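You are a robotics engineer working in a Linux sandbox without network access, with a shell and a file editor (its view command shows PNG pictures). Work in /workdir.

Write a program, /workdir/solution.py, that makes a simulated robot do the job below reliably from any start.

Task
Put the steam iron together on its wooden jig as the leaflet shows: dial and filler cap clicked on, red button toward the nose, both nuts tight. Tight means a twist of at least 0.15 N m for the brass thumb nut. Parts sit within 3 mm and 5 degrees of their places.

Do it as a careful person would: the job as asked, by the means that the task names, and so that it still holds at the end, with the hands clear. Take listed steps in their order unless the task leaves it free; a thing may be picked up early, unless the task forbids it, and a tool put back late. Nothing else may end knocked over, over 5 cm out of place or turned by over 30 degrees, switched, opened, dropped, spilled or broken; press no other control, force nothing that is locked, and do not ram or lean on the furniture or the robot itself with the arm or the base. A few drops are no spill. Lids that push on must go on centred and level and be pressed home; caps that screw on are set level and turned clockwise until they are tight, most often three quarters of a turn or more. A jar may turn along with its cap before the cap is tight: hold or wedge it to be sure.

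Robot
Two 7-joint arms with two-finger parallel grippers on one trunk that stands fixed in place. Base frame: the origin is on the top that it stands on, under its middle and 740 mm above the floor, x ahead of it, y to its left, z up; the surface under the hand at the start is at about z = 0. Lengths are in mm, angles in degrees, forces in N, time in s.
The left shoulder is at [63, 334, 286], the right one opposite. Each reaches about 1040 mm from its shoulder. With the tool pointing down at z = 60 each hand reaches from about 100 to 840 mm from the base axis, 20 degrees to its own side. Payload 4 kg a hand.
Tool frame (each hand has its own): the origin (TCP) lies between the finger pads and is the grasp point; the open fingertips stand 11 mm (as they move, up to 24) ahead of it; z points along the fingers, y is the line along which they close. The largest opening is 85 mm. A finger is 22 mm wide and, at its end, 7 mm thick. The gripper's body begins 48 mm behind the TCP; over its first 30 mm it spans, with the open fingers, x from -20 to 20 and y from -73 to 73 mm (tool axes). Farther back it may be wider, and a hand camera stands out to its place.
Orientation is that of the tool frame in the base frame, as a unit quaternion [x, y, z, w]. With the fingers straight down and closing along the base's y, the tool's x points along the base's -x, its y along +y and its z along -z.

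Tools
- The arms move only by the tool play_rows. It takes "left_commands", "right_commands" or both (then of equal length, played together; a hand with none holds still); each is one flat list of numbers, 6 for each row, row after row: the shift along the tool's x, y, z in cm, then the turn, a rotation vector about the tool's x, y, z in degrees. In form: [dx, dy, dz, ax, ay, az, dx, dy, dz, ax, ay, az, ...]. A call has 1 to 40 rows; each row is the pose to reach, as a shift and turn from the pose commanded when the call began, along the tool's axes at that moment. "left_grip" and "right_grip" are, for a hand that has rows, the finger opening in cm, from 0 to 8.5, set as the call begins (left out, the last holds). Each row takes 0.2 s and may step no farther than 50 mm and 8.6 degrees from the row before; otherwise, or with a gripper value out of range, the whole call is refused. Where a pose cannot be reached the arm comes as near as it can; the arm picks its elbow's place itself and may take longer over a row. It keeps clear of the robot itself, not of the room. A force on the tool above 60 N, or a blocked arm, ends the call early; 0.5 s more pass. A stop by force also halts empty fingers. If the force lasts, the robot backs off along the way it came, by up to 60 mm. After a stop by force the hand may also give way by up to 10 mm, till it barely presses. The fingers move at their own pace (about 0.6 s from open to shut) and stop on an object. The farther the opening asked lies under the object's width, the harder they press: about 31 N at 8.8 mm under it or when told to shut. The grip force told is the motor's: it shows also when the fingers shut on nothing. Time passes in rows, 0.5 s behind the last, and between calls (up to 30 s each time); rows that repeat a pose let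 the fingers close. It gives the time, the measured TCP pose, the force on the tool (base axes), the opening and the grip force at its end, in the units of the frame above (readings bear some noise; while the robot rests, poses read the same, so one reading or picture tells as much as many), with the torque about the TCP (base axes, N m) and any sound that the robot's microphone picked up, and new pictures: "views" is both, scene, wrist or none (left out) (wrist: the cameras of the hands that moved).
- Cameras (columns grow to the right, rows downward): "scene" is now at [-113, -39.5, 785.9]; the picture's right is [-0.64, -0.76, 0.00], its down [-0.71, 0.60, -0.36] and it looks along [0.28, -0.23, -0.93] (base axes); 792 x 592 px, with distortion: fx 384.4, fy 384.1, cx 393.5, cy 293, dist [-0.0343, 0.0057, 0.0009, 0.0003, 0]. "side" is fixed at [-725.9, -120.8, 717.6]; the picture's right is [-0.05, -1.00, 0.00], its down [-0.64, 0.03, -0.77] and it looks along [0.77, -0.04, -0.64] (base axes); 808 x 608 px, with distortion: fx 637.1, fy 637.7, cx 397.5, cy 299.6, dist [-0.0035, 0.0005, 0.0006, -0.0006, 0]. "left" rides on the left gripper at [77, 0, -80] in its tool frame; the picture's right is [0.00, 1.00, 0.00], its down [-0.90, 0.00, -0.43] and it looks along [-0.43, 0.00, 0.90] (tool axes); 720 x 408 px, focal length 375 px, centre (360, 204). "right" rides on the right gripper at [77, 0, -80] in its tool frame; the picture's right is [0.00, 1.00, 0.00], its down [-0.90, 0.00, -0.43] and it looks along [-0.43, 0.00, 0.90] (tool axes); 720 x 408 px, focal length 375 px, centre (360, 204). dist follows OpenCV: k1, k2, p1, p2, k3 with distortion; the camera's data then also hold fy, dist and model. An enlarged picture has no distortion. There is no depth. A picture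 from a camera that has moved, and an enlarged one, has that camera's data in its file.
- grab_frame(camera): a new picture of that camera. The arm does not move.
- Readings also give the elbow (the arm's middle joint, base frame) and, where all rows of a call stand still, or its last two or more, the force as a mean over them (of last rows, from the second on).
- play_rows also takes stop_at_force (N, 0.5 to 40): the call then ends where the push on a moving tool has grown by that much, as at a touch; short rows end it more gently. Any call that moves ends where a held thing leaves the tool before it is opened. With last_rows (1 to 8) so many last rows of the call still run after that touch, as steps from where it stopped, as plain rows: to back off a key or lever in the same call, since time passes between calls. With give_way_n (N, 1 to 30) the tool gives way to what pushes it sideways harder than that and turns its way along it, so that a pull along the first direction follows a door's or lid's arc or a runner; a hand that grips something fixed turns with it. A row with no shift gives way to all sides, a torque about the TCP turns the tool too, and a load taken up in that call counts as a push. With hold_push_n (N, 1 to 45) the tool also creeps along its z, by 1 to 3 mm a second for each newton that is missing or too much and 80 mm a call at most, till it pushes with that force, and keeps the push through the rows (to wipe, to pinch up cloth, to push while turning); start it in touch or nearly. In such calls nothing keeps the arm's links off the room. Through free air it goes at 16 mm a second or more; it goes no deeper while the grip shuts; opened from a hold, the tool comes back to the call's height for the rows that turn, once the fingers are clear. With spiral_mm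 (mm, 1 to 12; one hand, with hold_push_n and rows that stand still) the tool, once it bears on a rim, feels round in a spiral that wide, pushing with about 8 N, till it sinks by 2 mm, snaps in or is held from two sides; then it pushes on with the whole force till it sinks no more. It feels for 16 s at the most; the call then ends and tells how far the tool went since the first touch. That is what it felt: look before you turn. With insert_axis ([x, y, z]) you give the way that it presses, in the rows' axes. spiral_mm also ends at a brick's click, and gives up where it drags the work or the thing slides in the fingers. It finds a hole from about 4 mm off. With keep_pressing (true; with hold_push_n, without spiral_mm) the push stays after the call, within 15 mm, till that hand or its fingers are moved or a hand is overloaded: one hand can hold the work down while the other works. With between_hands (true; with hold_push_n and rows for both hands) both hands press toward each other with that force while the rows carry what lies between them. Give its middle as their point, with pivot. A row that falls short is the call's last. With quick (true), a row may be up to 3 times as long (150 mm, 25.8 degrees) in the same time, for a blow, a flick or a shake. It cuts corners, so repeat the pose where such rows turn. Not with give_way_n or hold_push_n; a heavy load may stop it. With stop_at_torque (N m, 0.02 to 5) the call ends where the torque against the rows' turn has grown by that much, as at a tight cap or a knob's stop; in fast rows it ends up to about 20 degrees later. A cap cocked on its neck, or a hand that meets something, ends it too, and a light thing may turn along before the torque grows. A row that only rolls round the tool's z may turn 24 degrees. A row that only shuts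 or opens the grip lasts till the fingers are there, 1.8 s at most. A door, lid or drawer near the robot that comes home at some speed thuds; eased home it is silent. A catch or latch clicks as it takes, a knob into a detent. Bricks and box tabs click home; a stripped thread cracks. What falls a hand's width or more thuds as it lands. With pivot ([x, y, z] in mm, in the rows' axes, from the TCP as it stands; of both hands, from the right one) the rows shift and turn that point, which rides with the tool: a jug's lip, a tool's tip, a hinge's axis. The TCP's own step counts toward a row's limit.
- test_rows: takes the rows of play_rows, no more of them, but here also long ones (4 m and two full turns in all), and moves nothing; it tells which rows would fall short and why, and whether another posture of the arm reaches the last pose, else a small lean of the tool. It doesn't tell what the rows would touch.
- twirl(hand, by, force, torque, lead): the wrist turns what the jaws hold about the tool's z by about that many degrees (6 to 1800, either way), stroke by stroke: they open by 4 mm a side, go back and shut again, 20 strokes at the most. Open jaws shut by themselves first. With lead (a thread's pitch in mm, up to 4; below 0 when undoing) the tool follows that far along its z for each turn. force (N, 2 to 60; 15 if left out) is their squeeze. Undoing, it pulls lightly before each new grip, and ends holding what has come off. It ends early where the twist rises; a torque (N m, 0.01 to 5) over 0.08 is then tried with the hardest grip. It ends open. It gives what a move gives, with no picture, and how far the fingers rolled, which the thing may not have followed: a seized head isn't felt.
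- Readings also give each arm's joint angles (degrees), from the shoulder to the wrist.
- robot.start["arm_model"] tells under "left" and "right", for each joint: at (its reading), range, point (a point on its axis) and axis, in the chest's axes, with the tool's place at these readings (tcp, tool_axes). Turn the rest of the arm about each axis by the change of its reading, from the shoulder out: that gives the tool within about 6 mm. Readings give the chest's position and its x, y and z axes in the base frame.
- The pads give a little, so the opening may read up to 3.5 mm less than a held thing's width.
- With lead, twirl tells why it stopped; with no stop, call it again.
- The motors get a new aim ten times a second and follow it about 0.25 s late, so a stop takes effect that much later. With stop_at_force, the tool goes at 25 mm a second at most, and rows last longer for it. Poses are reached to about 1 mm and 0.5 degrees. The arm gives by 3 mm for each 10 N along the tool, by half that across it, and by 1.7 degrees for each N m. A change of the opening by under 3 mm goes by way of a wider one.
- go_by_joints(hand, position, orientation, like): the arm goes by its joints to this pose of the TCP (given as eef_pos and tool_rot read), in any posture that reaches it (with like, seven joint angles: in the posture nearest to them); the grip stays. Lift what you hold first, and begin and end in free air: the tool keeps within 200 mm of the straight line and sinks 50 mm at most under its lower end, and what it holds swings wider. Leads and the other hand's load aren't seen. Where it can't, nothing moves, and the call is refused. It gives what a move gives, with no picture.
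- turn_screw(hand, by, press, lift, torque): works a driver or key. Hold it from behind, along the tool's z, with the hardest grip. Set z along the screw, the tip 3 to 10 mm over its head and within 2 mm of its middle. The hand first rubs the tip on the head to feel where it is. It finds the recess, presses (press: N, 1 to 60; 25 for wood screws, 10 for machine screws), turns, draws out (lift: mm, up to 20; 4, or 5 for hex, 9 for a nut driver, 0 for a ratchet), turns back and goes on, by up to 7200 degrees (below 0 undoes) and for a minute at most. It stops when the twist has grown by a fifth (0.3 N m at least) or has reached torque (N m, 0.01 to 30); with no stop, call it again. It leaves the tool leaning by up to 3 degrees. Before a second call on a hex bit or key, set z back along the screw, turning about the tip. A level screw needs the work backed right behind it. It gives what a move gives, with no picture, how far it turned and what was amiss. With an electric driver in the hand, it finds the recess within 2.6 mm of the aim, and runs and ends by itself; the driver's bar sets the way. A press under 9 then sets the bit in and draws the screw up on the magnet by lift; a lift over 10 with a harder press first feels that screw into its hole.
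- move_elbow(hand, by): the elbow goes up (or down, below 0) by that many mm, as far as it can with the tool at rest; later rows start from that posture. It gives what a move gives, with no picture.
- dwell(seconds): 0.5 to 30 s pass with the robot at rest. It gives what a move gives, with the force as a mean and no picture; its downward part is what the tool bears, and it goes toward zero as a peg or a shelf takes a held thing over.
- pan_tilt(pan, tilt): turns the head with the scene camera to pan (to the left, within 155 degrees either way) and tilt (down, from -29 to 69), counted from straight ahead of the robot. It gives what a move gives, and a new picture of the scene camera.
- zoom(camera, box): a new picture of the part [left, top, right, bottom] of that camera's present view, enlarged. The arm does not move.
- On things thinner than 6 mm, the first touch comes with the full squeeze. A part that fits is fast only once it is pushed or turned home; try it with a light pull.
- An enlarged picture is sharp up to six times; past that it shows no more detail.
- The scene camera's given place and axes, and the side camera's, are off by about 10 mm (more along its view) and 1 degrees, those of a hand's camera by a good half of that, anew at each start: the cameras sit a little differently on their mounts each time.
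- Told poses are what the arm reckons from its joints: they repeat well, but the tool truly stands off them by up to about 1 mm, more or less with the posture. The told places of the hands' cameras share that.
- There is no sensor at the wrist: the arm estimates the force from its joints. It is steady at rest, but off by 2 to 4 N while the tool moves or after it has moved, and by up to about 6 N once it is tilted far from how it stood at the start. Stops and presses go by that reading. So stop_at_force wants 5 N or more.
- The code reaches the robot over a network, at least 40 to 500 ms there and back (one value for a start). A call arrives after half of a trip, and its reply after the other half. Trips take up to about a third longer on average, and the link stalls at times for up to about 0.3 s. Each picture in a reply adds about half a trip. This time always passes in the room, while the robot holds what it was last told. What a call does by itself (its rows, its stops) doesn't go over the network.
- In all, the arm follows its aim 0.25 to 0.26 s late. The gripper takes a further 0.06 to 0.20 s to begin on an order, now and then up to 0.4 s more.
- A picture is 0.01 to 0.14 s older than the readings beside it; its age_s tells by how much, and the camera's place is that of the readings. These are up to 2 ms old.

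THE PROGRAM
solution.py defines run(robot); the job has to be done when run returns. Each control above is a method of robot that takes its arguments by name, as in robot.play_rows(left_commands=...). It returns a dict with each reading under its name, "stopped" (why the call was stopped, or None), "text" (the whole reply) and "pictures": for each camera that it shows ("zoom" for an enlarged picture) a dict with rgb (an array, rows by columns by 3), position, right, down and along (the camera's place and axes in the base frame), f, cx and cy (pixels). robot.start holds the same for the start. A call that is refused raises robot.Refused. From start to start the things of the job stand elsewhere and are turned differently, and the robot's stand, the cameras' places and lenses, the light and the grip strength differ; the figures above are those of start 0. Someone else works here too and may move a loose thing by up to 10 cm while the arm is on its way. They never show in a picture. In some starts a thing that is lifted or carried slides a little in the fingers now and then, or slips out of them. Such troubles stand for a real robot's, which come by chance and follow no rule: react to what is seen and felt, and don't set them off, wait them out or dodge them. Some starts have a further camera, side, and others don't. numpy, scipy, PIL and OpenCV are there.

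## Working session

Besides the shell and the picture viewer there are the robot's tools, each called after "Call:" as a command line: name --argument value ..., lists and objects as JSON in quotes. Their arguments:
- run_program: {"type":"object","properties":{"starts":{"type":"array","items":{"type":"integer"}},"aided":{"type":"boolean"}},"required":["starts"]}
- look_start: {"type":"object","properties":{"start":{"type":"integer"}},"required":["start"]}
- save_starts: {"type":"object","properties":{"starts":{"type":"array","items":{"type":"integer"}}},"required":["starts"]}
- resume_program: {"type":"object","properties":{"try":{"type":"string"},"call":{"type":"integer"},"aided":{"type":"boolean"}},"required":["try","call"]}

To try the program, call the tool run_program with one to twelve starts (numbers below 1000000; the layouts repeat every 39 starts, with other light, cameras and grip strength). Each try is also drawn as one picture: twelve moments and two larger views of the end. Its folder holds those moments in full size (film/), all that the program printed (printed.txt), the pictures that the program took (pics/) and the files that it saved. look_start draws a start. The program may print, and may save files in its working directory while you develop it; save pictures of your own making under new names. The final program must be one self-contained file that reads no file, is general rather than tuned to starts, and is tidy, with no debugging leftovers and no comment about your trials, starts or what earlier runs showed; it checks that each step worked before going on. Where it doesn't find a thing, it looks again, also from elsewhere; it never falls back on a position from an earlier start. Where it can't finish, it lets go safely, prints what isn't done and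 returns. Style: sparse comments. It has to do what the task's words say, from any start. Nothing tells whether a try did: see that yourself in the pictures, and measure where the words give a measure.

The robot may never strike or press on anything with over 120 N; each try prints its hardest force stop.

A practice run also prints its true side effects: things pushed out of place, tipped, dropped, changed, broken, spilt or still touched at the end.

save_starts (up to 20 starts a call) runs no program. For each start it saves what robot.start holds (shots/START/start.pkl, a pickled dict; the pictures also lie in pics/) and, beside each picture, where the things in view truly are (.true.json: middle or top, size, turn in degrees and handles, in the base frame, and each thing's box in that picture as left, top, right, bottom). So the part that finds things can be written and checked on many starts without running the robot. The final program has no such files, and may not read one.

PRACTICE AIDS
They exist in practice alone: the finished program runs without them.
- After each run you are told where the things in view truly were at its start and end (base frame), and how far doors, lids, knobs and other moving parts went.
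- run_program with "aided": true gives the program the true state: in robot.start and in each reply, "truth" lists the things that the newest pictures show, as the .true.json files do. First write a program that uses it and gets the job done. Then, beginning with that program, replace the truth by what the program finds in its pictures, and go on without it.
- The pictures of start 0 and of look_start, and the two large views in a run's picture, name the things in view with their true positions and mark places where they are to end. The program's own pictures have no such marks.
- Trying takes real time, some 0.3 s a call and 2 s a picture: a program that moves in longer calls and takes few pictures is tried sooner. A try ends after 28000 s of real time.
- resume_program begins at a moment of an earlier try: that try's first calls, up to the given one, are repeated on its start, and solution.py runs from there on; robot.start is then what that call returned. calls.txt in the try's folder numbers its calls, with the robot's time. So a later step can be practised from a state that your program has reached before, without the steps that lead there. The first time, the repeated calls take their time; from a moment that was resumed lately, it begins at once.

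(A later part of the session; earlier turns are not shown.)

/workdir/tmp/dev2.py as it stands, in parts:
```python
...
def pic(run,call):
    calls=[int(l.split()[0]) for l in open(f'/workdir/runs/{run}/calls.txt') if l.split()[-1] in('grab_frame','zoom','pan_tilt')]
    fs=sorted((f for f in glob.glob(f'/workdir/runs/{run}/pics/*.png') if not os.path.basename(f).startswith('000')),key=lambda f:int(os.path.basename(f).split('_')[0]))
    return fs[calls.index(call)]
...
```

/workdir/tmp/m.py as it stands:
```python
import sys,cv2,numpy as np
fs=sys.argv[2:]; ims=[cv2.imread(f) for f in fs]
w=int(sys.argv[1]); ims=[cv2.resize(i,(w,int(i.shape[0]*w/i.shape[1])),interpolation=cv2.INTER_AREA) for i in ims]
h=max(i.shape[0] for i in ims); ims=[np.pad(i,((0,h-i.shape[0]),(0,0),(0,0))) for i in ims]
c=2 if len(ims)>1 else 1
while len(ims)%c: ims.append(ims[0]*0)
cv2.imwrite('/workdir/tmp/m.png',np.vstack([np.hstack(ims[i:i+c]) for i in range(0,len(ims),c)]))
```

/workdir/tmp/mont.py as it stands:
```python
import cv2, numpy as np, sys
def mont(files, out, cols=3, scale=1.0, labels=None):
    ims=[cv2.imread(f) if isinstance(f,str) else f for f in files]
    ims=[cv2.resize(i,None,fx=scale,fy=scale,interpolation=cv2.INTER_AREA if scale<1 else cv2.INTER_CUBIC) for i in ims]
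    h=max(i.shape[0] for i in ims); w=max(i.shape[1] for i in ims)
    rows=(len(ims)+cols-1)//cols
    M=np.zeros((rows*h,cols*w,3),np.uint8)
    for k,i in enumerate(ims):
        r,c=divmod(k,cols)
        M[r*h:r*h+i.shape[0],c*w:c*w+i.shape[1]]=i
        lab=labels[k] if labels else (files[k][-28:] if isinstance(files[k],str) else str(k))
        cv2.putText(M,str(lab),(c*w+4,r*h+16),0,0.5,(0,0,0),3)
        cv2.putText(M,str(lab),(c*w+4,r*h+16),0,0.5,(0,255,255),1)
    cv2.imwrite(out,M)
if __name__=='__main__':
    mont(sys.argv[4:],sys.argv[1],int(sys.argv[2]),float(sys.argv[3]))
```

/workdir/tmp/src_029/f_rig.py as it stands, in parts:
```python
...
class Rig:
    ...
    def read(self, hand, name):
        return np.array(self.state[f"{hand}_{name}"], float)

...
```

```bash
cd /workdir && K=$(grep 'KEEP cap' runs/029_start92/log.txt | grep -o '[0-9]*' | head -1); awk -v n=$K '{ if (match($0,/^\[[0-9]+\]/)) c=substr($0,2,RLENGTH-2)+0; if (c>=n && c<=313) print }' runs/029_start92/log.txt | grep -v 'inspect\|studs\|note' | cut -c1-120 | head -30; python - <<'EOF'
exec(open('/workdir/tmp/dev2.py').read())
run='029_start92'
calls=[(int(l.split()[0]),l.split()[-1]) for l in open(f'runs/{run}/calls.txt')]
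z=[c for c,n in calls if n=='zoom' and 280<c<330]; print(z)
fs=[pic(run,c) for c in (z[0],z[1],z[2],z[3],z[-1]-1)]+[f'runs/{run}/d320_held.jpg']
os.system('python /workdir/tmp/m.py 560 '+' '.join(fs))
EOF
```

```text
[267] verify dial 0.92 [ 0.13 -0.04  1.76] 1.09 -0.16
      TRUE [311.0, -232.0] -39.0 0 [64.0, 80.0] est [ 309.96 -230.9    66.6 ] -90.3 1.2
[267] KEEP cap
[267] plan cap seat right 1.8 [  -9.   31.   -0.   93.    0.   56. -131.] None
[271] plan cap seat right 1.5 [  -9.   31.   -0.   93.    0.   56. -131.] None
[274]   close look [0.24 0.01] 1.0
      TRUE [533.0, -403.0] 103.0 0 [0.0, 16.0] est [ 533.13 -400.8     0.  ] 0.0 0.0
[280]   held cap 0.65 [0.32 0.92 0.11] [-0.  0. -0.] tries 9
      TRUE [534.0, -402.0] 104.0 0 [1.0, 17.0] est [ 533.49 -400.11   -0.02] -0.0 0.1
[284]   held cap 0.95 [-0.83 -0.7   2.31] [ 1.12 -1.36  0.  ] tries 0
      TRUE [534.0, -403.0] 104.0 0 [131.0, 147.0] est [ 532.81 -401.41  132.42] -0.0 1.7
[285] KEEP insert
[285]   line up 99.36 0.18
[289]   held cap 0.46 [-1.21 -0.91 12.43] [-1.25  1.51 -0.  ] tries 54
      TRUE [312.0, -329.0] 152.0 5 [126.0, 145.0] est [ 309.85 -332.07   92.83] 39.8 1.6
[289]   line up 11.8 1.75
[292]   held cap 0.58 [ 3.54  2.9  -8.8 ] [ 5.7  -6.88  0.01] tries 8
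      TRUE [312.0, -329.0] 152.0 4 [115.0, 133.0] est [ 311.03 -326.6    72.25] 39.6 8.9
[292]   line up 8.39 8.75
[295]   held cap 0.54 [ 1.16  0.94 -1.02] [ 0.89 -1.08  0.  ] tries 54
      TRUE [312.0, -326.0] 153.0 12 [120.0, 142.0] est [ 309.68 -328.76   78.84] 40.1 1.7
[295]   line up 1.81 1.59
[301]   held cap 0.5 [-4.07 -3.33 11.62] [-13.41  16.19  -0.03] tries 54
      TRUE [311.0, -326.0] 152.0 14 [121.0, 144.0] est [ 308.3  -335.93   92.22] 37.7 21.1
[302]  > play_rows {'stop_at_force': 7} t 489.6 [ 311.5 -331.8   93.5] F [-3.1  0.1 -1.7] w 19.5 31.2 | row 7: FORCE;  |
[303]  > play_rows {'stop_at_force': 7} t 490.7 [ 312.  -332.2   93.5] F [-1.4  0.7 -1.7] w 19.5 31.0 | row 3: FORCE;  |
[305]   held cap 0.55 [-0.48 -0.4   0.59] [-0.03  0.03 -0.  ] tries 54
      TRUE [312.0, -333.0] 152.0 2 [114.0, 131.0] est [ 310.5  -334.04   80.95] 39.5 7.7
[305]   stage 2 0.0 [ 3.77  0.77 16.36] [ -9.46  -2.52 129.62] [-1.4  0.7 -1.7]
[308]   held cap 0.56 [ 0.98  0.83 -0.8 ] [ 3.92 -4.73  0.01] tries 7
[284, 289, 292, 295, 301, 305, 308, 311, 314, 317, 320, 323, 326, 329]
```

View /workdir/tmp/m.png

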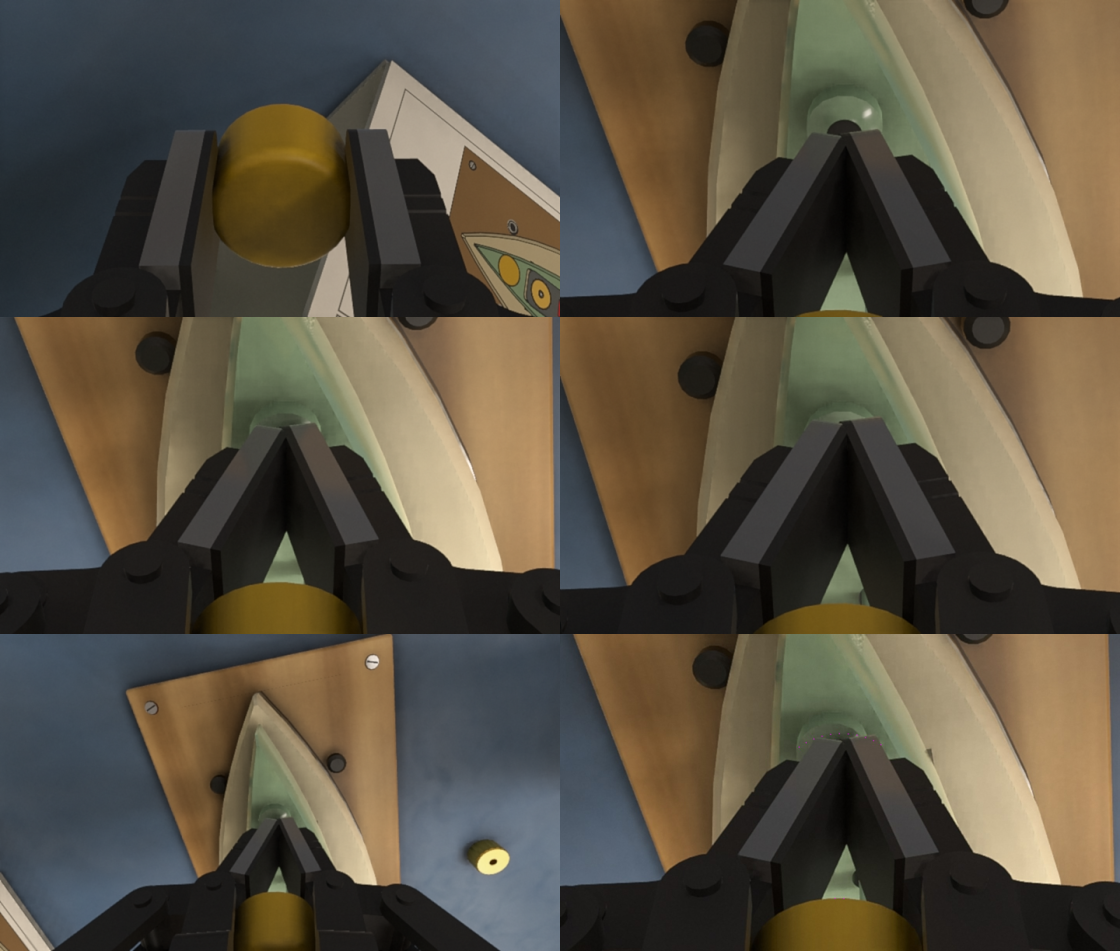

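```bash
cd /workdir && wc -l src/*.py && cat src/i_job.py
```

```text
   100 src/a_head.py
    79 src/b_mesh.py
   128 src/b_parts.py
   100 src/c_view.py
   214 src/c_zfind.py
    58 src/c_zlocate.py
    97 src/d_arm.py
   182 src/e_plan.py
   153 src/f_rig.py
   437 src/g_bench.py
   142 src/h_choose.py
   463 src/i_job.py
  2153 total


# ---------------------------------------------------------------- the job

# Heights over the seat: where a part is lined up, and the stages of its way down. Stages marked True pass a tight
# spot: the tips of the studs, the step under their threads, or the top of a post.
DESCENTS = {"plate": (14, [(0, False)]), "shield": (26, [(10, False)]),
            "tank": (118, [(112.5, False), (106, True), (95.5, False), (90, True), (68, False), (38, False), (7, False),
                           (0, False)]),
            "handle": (90, [(84.5, False), (78, True), (67.5, False), (62, True), (38, False), (7, False), (0, False)]),
            "dial": (18, [(1, False)]), "cap": (16, [(2, False)]), "nut": (38, [(21, False), (7, False)])}
PITCH, TWISTS, OVERHEAD, SWING = 0.8, (0.25, 0.18), 75, 1.0


class Job:
    def __init__(self, robot):
        self.rig = Rig(robot)
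        self.bench = Bench(self.rig)
        self.hand, self.held = None, None

    # ---- the part in the hand; held.T is its pose from the hand's camera

    def in_tool(self):
        return self.rig.eye[self.hand] @ self.held.T

    def load(self):
        return load_balls(self.held.kind, self.in_tool())

    def gripping(self):
        return self.held is not None and self.rig.opening(self.hand) > 7

    def check_hold(self, lying=False):
        """Measures where the part is in the fingers. Returns the sights, with the part masked."""
        rig, held, shape = self.rig, self.held, SHAPES[self.held.kind]
        sights = [rig.look(self.hand)]
        if not self.gripping():
            raise Trouble(f"the {held.kind} has left the fingers")
        if held.kind in ROUND:
            around = HULLS[held.kind].points * 1.3
            sights.append(rig.magnify(sights[0], apply(sights[0].T @ held.T, np.r_[around, around - 35 * EZ])))
        camera, seen = MOUNT @ rig.lens[self.hand], held.T
        resting = lambda x: seen @ nudge(x), [3, 3, 0.15, 0.05, 0.05, 0.01 if held.kind in ROUND else 3]
        sliding = lambda x: inv(camera) @ nudge(x) @ camera @ seen, [3, 0.1, 3, 0.05, 3, 0.05]
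        loose = sliding if held.kind in ROUND else (sliding[0], [3, 0.7, 3, 0.7, 3, 1])
        usual = (*(loose if held.kind == "shield" else sliding), np.zeros(6))
        starts = [(*resting, (x, y, 0, 0, 0, 0)) for x in (0, -5, 5) for y in (0, -3, 3) if lying] + [usual]
        starts += [(*loose, (x, 0, z, 0, tilt, 0))
                   for tilt in (0, -7, 7, -15, 15, -23, 23, -32, 32) for x in (0, -7, 7) for z in (0, 6)]

        def attempt(place, spread, start, reaches, handicap):
            x, share, count, _ = fit([(sight, shape, place) for sight in sights], start, spread, reaches)
            return share * (count > 20) - handicap, place(x)

        # A wide search can be drawn off by edges in the background, so it has to beat a narrow one.
        best = (0.0, seen) if lying else attempt(*usual, (1, 0.7), -0.01)
        for k, start in enumerate(starts):
            if lying and k == 9 and best[0] > 0.6:
                break
            best = max(best, attempt(*start, (4, 2.5, 1.5, 1, 0.7), 0.002 * k), key=lambda result: result[0])
            if best[0] > 0.85 * held.trust:
                break
        log("  held", held.kind, round(best[0], 2), (inv(seen) @ best[1])[:3, 3], turn_of(inv(seen) @ best[1]), "tries", k); truth(held.kind, sights[0].T @ best[1]); snap("held", sights[-1], [(shape, best[1])], 2)  #dbg
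        if best[0] < 0.42:
            raise Trouble(f"the {held.kind} does not sit in the fingers as it should")
        held.T, held.trust = best[1], best[0] if lying else held.trust
        for sight in sights:
            sight.mask_shape(shape, held.T @ np.diag([1.02, 1.04, 1.02, 1]))
        return sights

    # ---- on the table

    def approach(self, planner):
        """Brings an open hand close over the part, which may have been moved meanwhile. Returns the plan that holds."""
        rig, bench, kind, looks, misses = self.rig, self.bench, planner.kind, 0, 0
        for _ in range(14):
            bench.search(kind)
            planner.inertia = 0.01 * (1 + min(looks, 4)) ** 1.5
            plan = planner.best()
            hand, thing = plan.hand, plan.thing
            self.hand = hand
            log("plan", kind, plan.purpose, hand, round(plan.cost, 1), plan.posture.round(), plan.shift)  #dbg
            if abs(rig.opening(hand) - plan.opening) > 3:
                rig.grip(hand, plan.opening)
            if not looks or not rig.arms[hand].alike(rig.joints(hand), plan.posture):
                bench.travel(hand, plan.posture)
                rig.rest()
                bench.review(hand, thing)
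                looks += 1
                continue
            bench.make_way(hand, [rig.joints(hand), plan.posture])
            goal = thing.T @ plan.grip
            rig.go(hand, shifted(goal, planner.sizes.retreat * way_out(goal)))
            rig.go(hand, shifted(goal, (115 if kind == "plate" else 50) * way_out(goal)), stop_at_force=12)
            sight = rig.look(hand)
            sight.covers = [(SHAPES[t.kind], inv(sight.T) @ t.T) for t in bench.stack()]
            if thing.askew:
                T, share, _ = fit_freely([sight], kind, thing.T, (3, 2, 1.5, 1), 1)
            else:
                T, share = sight.close_up(kind, thing.T)
            log("  close look", (inv(thing.T) @ T)[:2, 3], round(share, 2)); truth(kind, T); snap("close", sight, [(SHAPES[kind], inv(sight.T) @ T)], 2)  #dbg
            there = share > (0.5 if thing.askew else 0.75 if kind in ROUND else 0.65)
            if there and not sight.other_way_round(kind, T):
                thing.T = T
                bench.tones.setdefault(kind, sight.tones_of(kind, T))
                planner.inertia = 0.01
                return plan
            rig.go(hand, shifted(goal, planner.sizes.retreat * way_out(goal)))
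            if there:
                thing.T = T @ REVERSALS[kind]
                continue
            bench.loose.remove(thing)
            misses += 1
            if thing.askew or misses % 2 == 0 and kind in bench.tones:
                bench.locate(kind, thing.T[:2, 3])
            else:
                bench.review(hand, thing)
        raise Trouble(f"the {kind} could not be approached")

    def grasp(self, plan):
        rig, hand, thing = self.rig, plan.hand, plan.thing
        goal = thing.T @ plan.grip
        rig.go(hand, shifted(goal, (108 if thing.kind == "plate" else 32) * way_out(goal)), 1.2, stop_at_force=12)
        thing.trust = 0.2
        if rig.advance(hand, goal, 4) > 3:
            raise Trouble(f"the fingers met something on their way to the {thing.kind}")
        rig.grip(hand, 0)
        rig.rest()
        width, rough = rig.opening(hand), plan.purpose in ("tow", "rescue")
        if not (8 < width < plan.opening - 2 if rough else abs(width - GRIPS[thing.kind].width) < 4):
            raise Trouble(f"the fingers did not shut on the {thing.kind} as they should")

    def lift(self, plan):
        rig, hand, thing = self.rig, plan.hand, plan.thing
        start = rig.tool(hand)
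        self.held = Thing(thing.kind, inv(start @ rig.eye[hand]) @ thing.T, 0.9)
        try:
            self.check_hold(lying=True)
        except Trouble:
            self.held = None
            raise
        self.bench.loose.remove(thing)
        rig.move(hand, raised(start, 35), 8)
        rig.go(hand, shifted(start, GRIPS[thing.kind].retreat * way_out(start)), pace=15)
        self.check_hold()

    def rescue(self, plan):
        """Lifts a part that lies askew straight up, gently, since it may hang on the studs."""
        rig, hand, thing = self.rig, plan.hand, plan.thing
        self.held = Thing(thing.kind, inv(plan.grip @ rig.eye[hand]), 0.9)
        self.bench.loose.remove(thing)
        foot = apply(thing.T, HULLS[thing.kind].points)[:, 2].min()
        rig.wriggle(hand, raised(rig.tool(hand), np.clip(JIG_TOP + STUD_TOP + 15 - foot, 50, 160)), 1)
        with suppress(Trouble):
            self.check_hold()

    def tow(self, plan):
        rig, hand, thing = self.rig, plan.hand, plan.thing
        before = rig.tool(hand)
        rig.advance(hand, shifted(before, plan.shift + 1.5 * EZ), 5, 15)
        thing.T = shifted(thing.T, (rig.tool(hand) - before)[:3, 3] * [1, 1, 0])
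        self.leave(plan.opening, GRIPS[thing.kind].retreat * way_out(before))
        self.bench.review(hand, thing)

    def lay_down(self, planner):
        rig, hand, kind = self.rig, self.hand, self.held.kind
        place, posture = planner.resting_place(hand, self.in_tool())
        log("lay down", place[:2, 3], round(yaw_of(place)))  #dbg
        self.bench.travel(hand, posture, self.load())
        rig.rest()
        with suppress(Trouble):
            self.check_hold()
        if not self.gripping():
            raise Trouble(f"the {kind} has left the fingers")
        goal = place @ inv(self.in_tool())
        rig.advance(hand, raised(goal, 30), 5, 12)
        rig.advance(hand, raised(goal, -1.5), 2)
        self.bench.loose.append(Thing(kind, place if lean_of(place) > 60 else levelled(place), 0.3))
        self.leave(GRIPS[kind].opening, -45 * goal[:3, 2])
        rig.go(hand, shifted(goal, GRIPS[kind].retreat * way_out(goal)), pace=15)

    def leave(self, opening, shift):
        self.rig.grip(self.hand, opening)
        self.held = None
        self.rig.go(self.hand, shifted(self.rig.tool(self.hand), shift), pace=15)

    # ---- on the jig

    def look_past(self):
        """Moves the part to either side for views of what it is to go onto."""
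        rig, hand, kind = self.rig, self.hand, self.held.kind
        here = rig.tool(hand)
        across = self.bench.jig[:3, 1] * (32 + 1.4 * SHAPES[kind].points[:, 1].max())
        tools = np.array([shifted(here, across), shifted(here, -across)])
        Q, ok = rig.arms[hand].reach(np.tile(rig.joints(hand), (2, 1)), tools)
        free = ok & (self.bench.space(hand, now=True).room(Q, rig.opening(hand), self.load(), True) > 8)
        sights = []
        for tool in tools[free] if free.any() else [here]:
            rig.go(hand, tool, pace=15)
            sights += self.check_hold()
        self.bench.inspect(sights)
        rig.go(hand, here, pace=15)

    def tool_for(self, name, turn, height):
        """The tool's pose that has the part level, `height` over its seat."""
        return raised(self.bench.seat(name) @ turn, height) @ inv(self.in_tool())

    def line_up(self, name, turn, height):
        rig, hand = self.rig, self.hand
        for attempt in range(4):
            goal = self.tool_for(name, turn, height)
            distance, angle = apart(goal, rig.tool(hand))
            log("  line up", round(distance, 2), round(angle, 2))  #dbg
            if attempt and distance < 0.9 and angle < 0.6:
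                break
            if distance > 30:
                rig.go(hand, raised(goal, (rig.tool(hand) - goal)[2, 3]), pace=12)
            rig.go(hand, goal, 0.9, pace=5, stop_at_force=12)
            sights = self.check_hold()
            if self.held.kind in ROUND:
                self.bench.inspect(sights)

    def lower(self, name, turn, height, radius):
        """Takes the part one stage down. If it hangs or tips instead, returns the height at which it does."""
        rig, hand, before = self.rig, self.hand, self.held.T
        if radius:
            rig.wriggle(hand, self.tool_for(name, turn, height), radius)
        else:
            goal = self.tool_for(name, turn, height or -3)
            rig.advance(hand, goal, 1 + apart(goal, rig.tool(hand))[0] / 12)
        part = inv(self.bench.seat(name)) @ self.check_hold()[0].T @ self.held.T
        log("  stage", height, radius, part[:3, 3], turn_of(part), rig.read(hand, "force"))  #dbg
        top = part[2, 3] + np.radians(lean_of(part)) * (12 if self.held.kind in ROUND else 62)
        tipped = self.held.kind not in ROUND and apart(before, self.held.T)[1] > 1
        return top if top > height + (1.3 if tipped else 2.1 if radius else 3) else None

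    def insert(self, name, turn):
        """Lowers the part stage by stage. Where it hangs, it is levelled and tried again in wider circles."""
        rig, hand = self.rig, self.hand
        hover, stages = DESCENTS[self.held.kind]
        self.line_up(name, turn, hover)
        stages, radius, misses = list(stages), 1.3, 0
        while stages and misses < 5 and radius < 2.5:
            height, tight = stages[0]
            hung = self.lower(name, turn, height, radius * tight)
            if hung is None:
                stages, radius = stages[1:], 1.3
                continue
            stages = stages if tight else [(max(height, hung - 4), True)] + stages
            radius, misses = radius + 0.5 * tight, misses + 1
            rig.move(hand, self.tool_for(name, turn, hung + 3), 1)
            self.check_hold()
        if stages:
            rig.wriggle(hand, self.tool_for(name, turn, hover + 6), 1)
            self.check_hold()
        return not stages

    def install(self, planner, planned):
        rig, bench, hand, name, kind = self.rig, self.bench, self.hand, planner.name, planner.kind
        hold = inv(self.in_tool())
        cost, _, Q = planner.over_seat(hand, planner.turns @ hold)
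        if np.isinf(cost).all() and max(apart(hold, planned)) < 3:
            cost, _, Q = planner.over_seat(hand, planner.turns @ planned)
        k = (cost + np.abs(Q - rig.joints(hand)).max(axis=1) / 100).argmin()
        if np.isinf(cost[k]):
            raise Trouble(f"the {kind} cannot be put on as it is held")
        bench.travel(hand, Q[k], self.load())
        over = rig.tool(hand)
        for _ in range(2):
            if kind not in ROUND:
                rig.go(hand, raised(rig.tool(hand), (over - rig.tool(hand))[2, 3]), pace=12)
                self.look_past()
            keep(self, "insert")  #dbg
            if self.insert(name, planner.turns[k]):
                break
        else:
            raise Trouble(f"the {kind} does not go onto its seat")
        if kind in CLICKING:
            rig.move(hand, raised(rig.tool(hand), -13), 0.6, stop_at_force=13)
        bench.mounted[name] = inv(bench.jig) @ raised(bench.seat(name), 6 * (kind == "nut"))
        self.leave(GRIPS[kind].width + 14, (over - rig.tool(hand))[2, 3] * EZ)
        self.verify(name)

    def verify(self, name):
        """A part counts as loose again if it is not seen to sit where it belongs, from here or from other sides."""
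        bench, kind, expected = self.bench, kind_of(name), self.bench.mounted[name]
        place = (bench.jig @ expected)[:3, 3]
        for sight in chain([self.rig.look(self.hand)], islice(bench.tour(self.hand, place, (270, 330), (0, 25)), 2)):
            bench.mounted[name] = expected
            share = bench.inspect([sight], name)
            T = bench.jig @ bench.mounted[name]
            off = inv(bench.seat(name)) @ T; log("verify", name, round(share, 2), off[:3, 3], round(lean_of(off), 2), round(yaw_of(off), 2)); truth(kind, T)  #dbg
            if share > 0.6 and bench.sits(name, T) and not (kind == "handle" and sight.other_way_round(kind, T)):
                return bench.set_down(name, T)
        del bench.mounted[name]
        bench.lose(kind, place[:2])
        raise Trouble(f"the {name} does not sit right")

    def mount(self, name):
        bench, planner = self.bench, Planner(self.bench, name)
        for _ in range(7):
            bench.search(planner.kind)
            for thing in bench.loose:
                if thing.kind == planner.kind and bench.sits(name, thing.T):
                    bench.loose.remove(thing)
                    return bench.set_down(name, thing.T)
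            plan = self.approach(planner)
            self.grasp(plan)
            {"tow": self.tow, "rescue": self.rescue}.get(plan.purpose, self.lift)(plan)
            if plan.purpose == "seat":
                return self.install(planner, plan.grip)
            if self.held is not None:
                self.lay_down(planner)
        raise Trouble(f"the {name} could not be brought within reach")

    def stand_over(self, name, height, opening, pitches=(0,), yaws=range(-180, 180, 15)):
        """Brings a hand over a mounted part. Returns its pose with the fingertips `height` over the part's foot."""
        rig, bench, options = self.rig, self.bench, []
        foot = (bench.jig @ bench.mounted[name])[:3, 3]
        turns = np.array(list(product(yaws, pitches)))
        tools = np.array([downward(foot + height * EZ, *turn) for turn in turns]) @ pose((0, 0, -fingertip(opening)))
        for hand in bench.hands():
            cost, _, Q = bench.space(hand).postures(raised(tools, 7), (OVERHEAD - 7) * EZ, opening + 14)
            cost += np.abs(Q - rig.joints(hand)).max(axis=1) / 60 + np.abs(Q[:, 6]) / 200 + np.abs(turns[:, 1]) / 4
            options.append((cost.min() + bench.reluctance(hand), hand, cost.argmin(), Q))
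        for cost, hand, k, Q in sorted(options, key=lambda option: option[0]):
            if np.isfinite(cost) and bench.leads_to(hand, Q[k]):
                self.hand = hand
                bench.travel(hand, Q[k])
                rig.rest()
                bench.inspect([rig.look(hand)])
                return shifted(tools[k], (bench.jig @ bench.mounted[name])[:3, 3] - foot)
        raise Trouble(f"no hand gets at the {name}")

    def straddle(self, name, height, *ways):
        """Lowers open fingers around a mounted part. Returns the tool's pose."""
        width = GRIPS[kind_of(name)].width
        tool = self.stand_over(name, height, width, *ways)
        self.rig.grip(self.hand, width + 14)
        self.rig.go(self.hand, raised(tool, 26), 1.0, pace=12)
        if self.rig.advance(self.hand, tool, 3) > 3:
            raise Trouble(f"the fingers met something on their way to the {name}")
        return tool

    def click(self, name):
        """Each part snaps as it takes and pops as it comes off; what has not snapped is pressed with shut fingers."""
        rig = self.rig
        names = CLICKING[:CLICKING.index(name) + 1]
        for pressed in names[::-1]:
            if rig.sounds.count("snap") - rig.sounds.count("pop") < len(names):
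                top = self.stand_over(pressed, 16, 0, (0, 10, -10, 20, -20))
                rig.grip(self.hand, 0)
                rig.go(self.hand, raised(top, 10), 1.0, stop_at_force=12)
                rig.move(self.hand, raised(top, -15), 1, stop_at_force=24)
                rig.go(self.hand, raised(top, OVERHEAD), pace=15)
        if rig.sounds.count("snap") - rig.sounds.count("pop") < len(names):
            raise Trouble(f"the {name} has not clicked on")

    def tighten(self, name):
        rig, bench, width = self.rig, self.bench, GRIPS["nut"].width
        start = self.straddle(name, 3.5)
        hand, travel = self.hand, bench.proud_by(name)
        rolled, stops = 0.0, 0
        while stops < 2 and rolled < 4500:
            # Fingers that slip on a seated nut creep up it, so the last strokes come in short runs.
            by, force = (180, 60) if stops or rolled > 2000 else (720, 15)
            twist = float(np.interp(rolled, (2600, 3400), TWISTS))
            reply = rig.call("twirl", hand=hand, by=by, force=force, torque=twist, lead=PITCH)
            rolled += max(reply["fingers rolled"], 30)
            stops += bool(re.search("twist|too hard", reply["stopped"] or ""))
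            log("  twirl", rolled, reply["stopped"], (rig.tool(hand) - start)[:3, 3]); truth("nut", start, True)  #dbg
            if rig.opening(hand) < width + 5:
                rig.grip(hand, width + 12)
            sunk = min(PITCH * rolled / 360, max(travel - 1.5, 0))
            rig.move(hand, raised(rig.tool(hand), (start - rig.tool(hand))[2, 3] - sunk))
        self.leave(width + 14, OVERHEAD * EZ)
        bench.mounted[name] = raised(bench.mounted[name], -min(PITCH * rolled / 360, travel))
        self.verify(name)
        # A nut that stops early may only be cocked, so it then has to be seen right down.
        if stops < 2 or bench.proud_by(name) > (4.5 if rolled > 1700 else 2.7):
            raise Trouble(f"the {name} is not tight")

    def swing(self):
        """The angle by which the iron stands out of line with the jig, going by the cap."""
        bench = self.bench
        for sight in islice(bench.tour(self.hand, bench.seat("cap")[:3, 3], (250, 310), (0, 25)), 3):
            bench.inspect([sight])
        log("square", *[f"{n[:2]}{(inv(SEATS[n]) @ T)[:2, 3]}{yaw_of(T):.1f}" for n, T in bench.mounted.items()], bench.jig[:2, 3]); [truth(k, bench.jig @ T) for k, T in (("cap", SEATS["cap"]), ("nut", SEATS["nut 1"]), ("nut", SEATS["nut 2"]))]  #dbg
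        return np.degrees(bench.mounted["cap"][1, 3] / (SEATS["cap"] - SEATS["handle"])[0, 3])

    def square(self):
        """Tightening swings the iron round between the jig's pegs; it is turned back by its handle."""
        rig, bench = self.rig, self.bench
        for _ in range(3):
            swing = self.swing()
            if abs(swing) < SWING:
                return
            yaw, pivot = yaw_of(bench.jig @ bench.mounted["handle"]), bench.seat("handle")
            self.straddle("handle", 46, (0, 10, -10), (yaw, yaw + 180))
            rig.grip(self.hand, 0)
            rig.move(self.hand, pivot @ flat(0, 0, 0, -np.clip(swing, -1.5, 1.5)) @ inv(pivot) @ rig.tool(self.hand))
            self.leave(GRIPS["handle"].width + 14, OVERHEAD * EZ)
        if abs(self.swing()) > 1.6 * SWING:
            raise Trouble("the iron does not stay in line with the jig")

    # ---- the whole

    def step(self, name):
        if name not in self.bench.mounted:
            self.mount(name)
        if name in CLICKING:
            self.click(name)
        if kind_of(name) == "nut":
            self.tighten(name)

    def recover(self):
        """Lays down what is held and draws the hand back."""
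        rig, hand = self.rig, self.hand
        if hand is None:
            return
        if self.gripping():
            with suppress(*FAULTS):
                rig.move(hand, raised(rig.tool(hand), max(175 - (rig.tool(hand) @ self.in_tool())[2, 3], 0)), 6)
                name = next(name for name in SEATS if name not in self.bench.mounted)
                return self.lay_down(Planner(self.bench, name))
        if self.gripping():
            rig.advance(hand, raised(rig.tool(hand), -(rig.tool(hand) @ self.in_tool())[2, 3] - 5), 4)
        if self.held is not None:
            self.bench.lose(self.held.kind, (rig.tool(hand) @ self.in_tool())[:2, 3])
        self.held = None
        with suppress(Trouble):
            if rig.read(hand, "finger_force") > 5:
                rig.grip(hand, rig.opening(hand) + 16)
            tool = rig.tool(hand)
            rig.move(hand, shifted(tool, np.clip(230 - tool[2, 3], 0, 170) * way_out(tool)), 15)

    def persist(self, action):
        self.bench.setbacks.clear()
        for _ in range(7):
            try:
                return action()
            except FAULTS as fault:
                print(f"Setback: {fault}.")
                traceback.print_exc(file=sys.stdout) if not isinstance(fault, Trouble) else 0  #dbg
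                self.bench.setbacks[self.hand] += 1
                self.recover()
        raise Trouble("too many setbacks")

    def run(self):
        todo = [("finding the parts", self.bench.survey), *((name, partial(self.step, name)) for name in SEATS),
                ("setting the iron square on its jig", self.square)]
        with suppress(*FAULTS):
            while todo:
                keep(self, todo[0][0]) if len(todo) < 10 else 0  #dbg
                self.persist(todo[0][1])
                todo.pop(0)
        for hand in HANDS:
            with suppress(*FAULTS):
                self.bench.park(hand)
        print(f"Not done: {', '.join(name for name, _ in todo)}." if todo else "The iron is put together.")


def run(robot):
    Job(robot).run()
```

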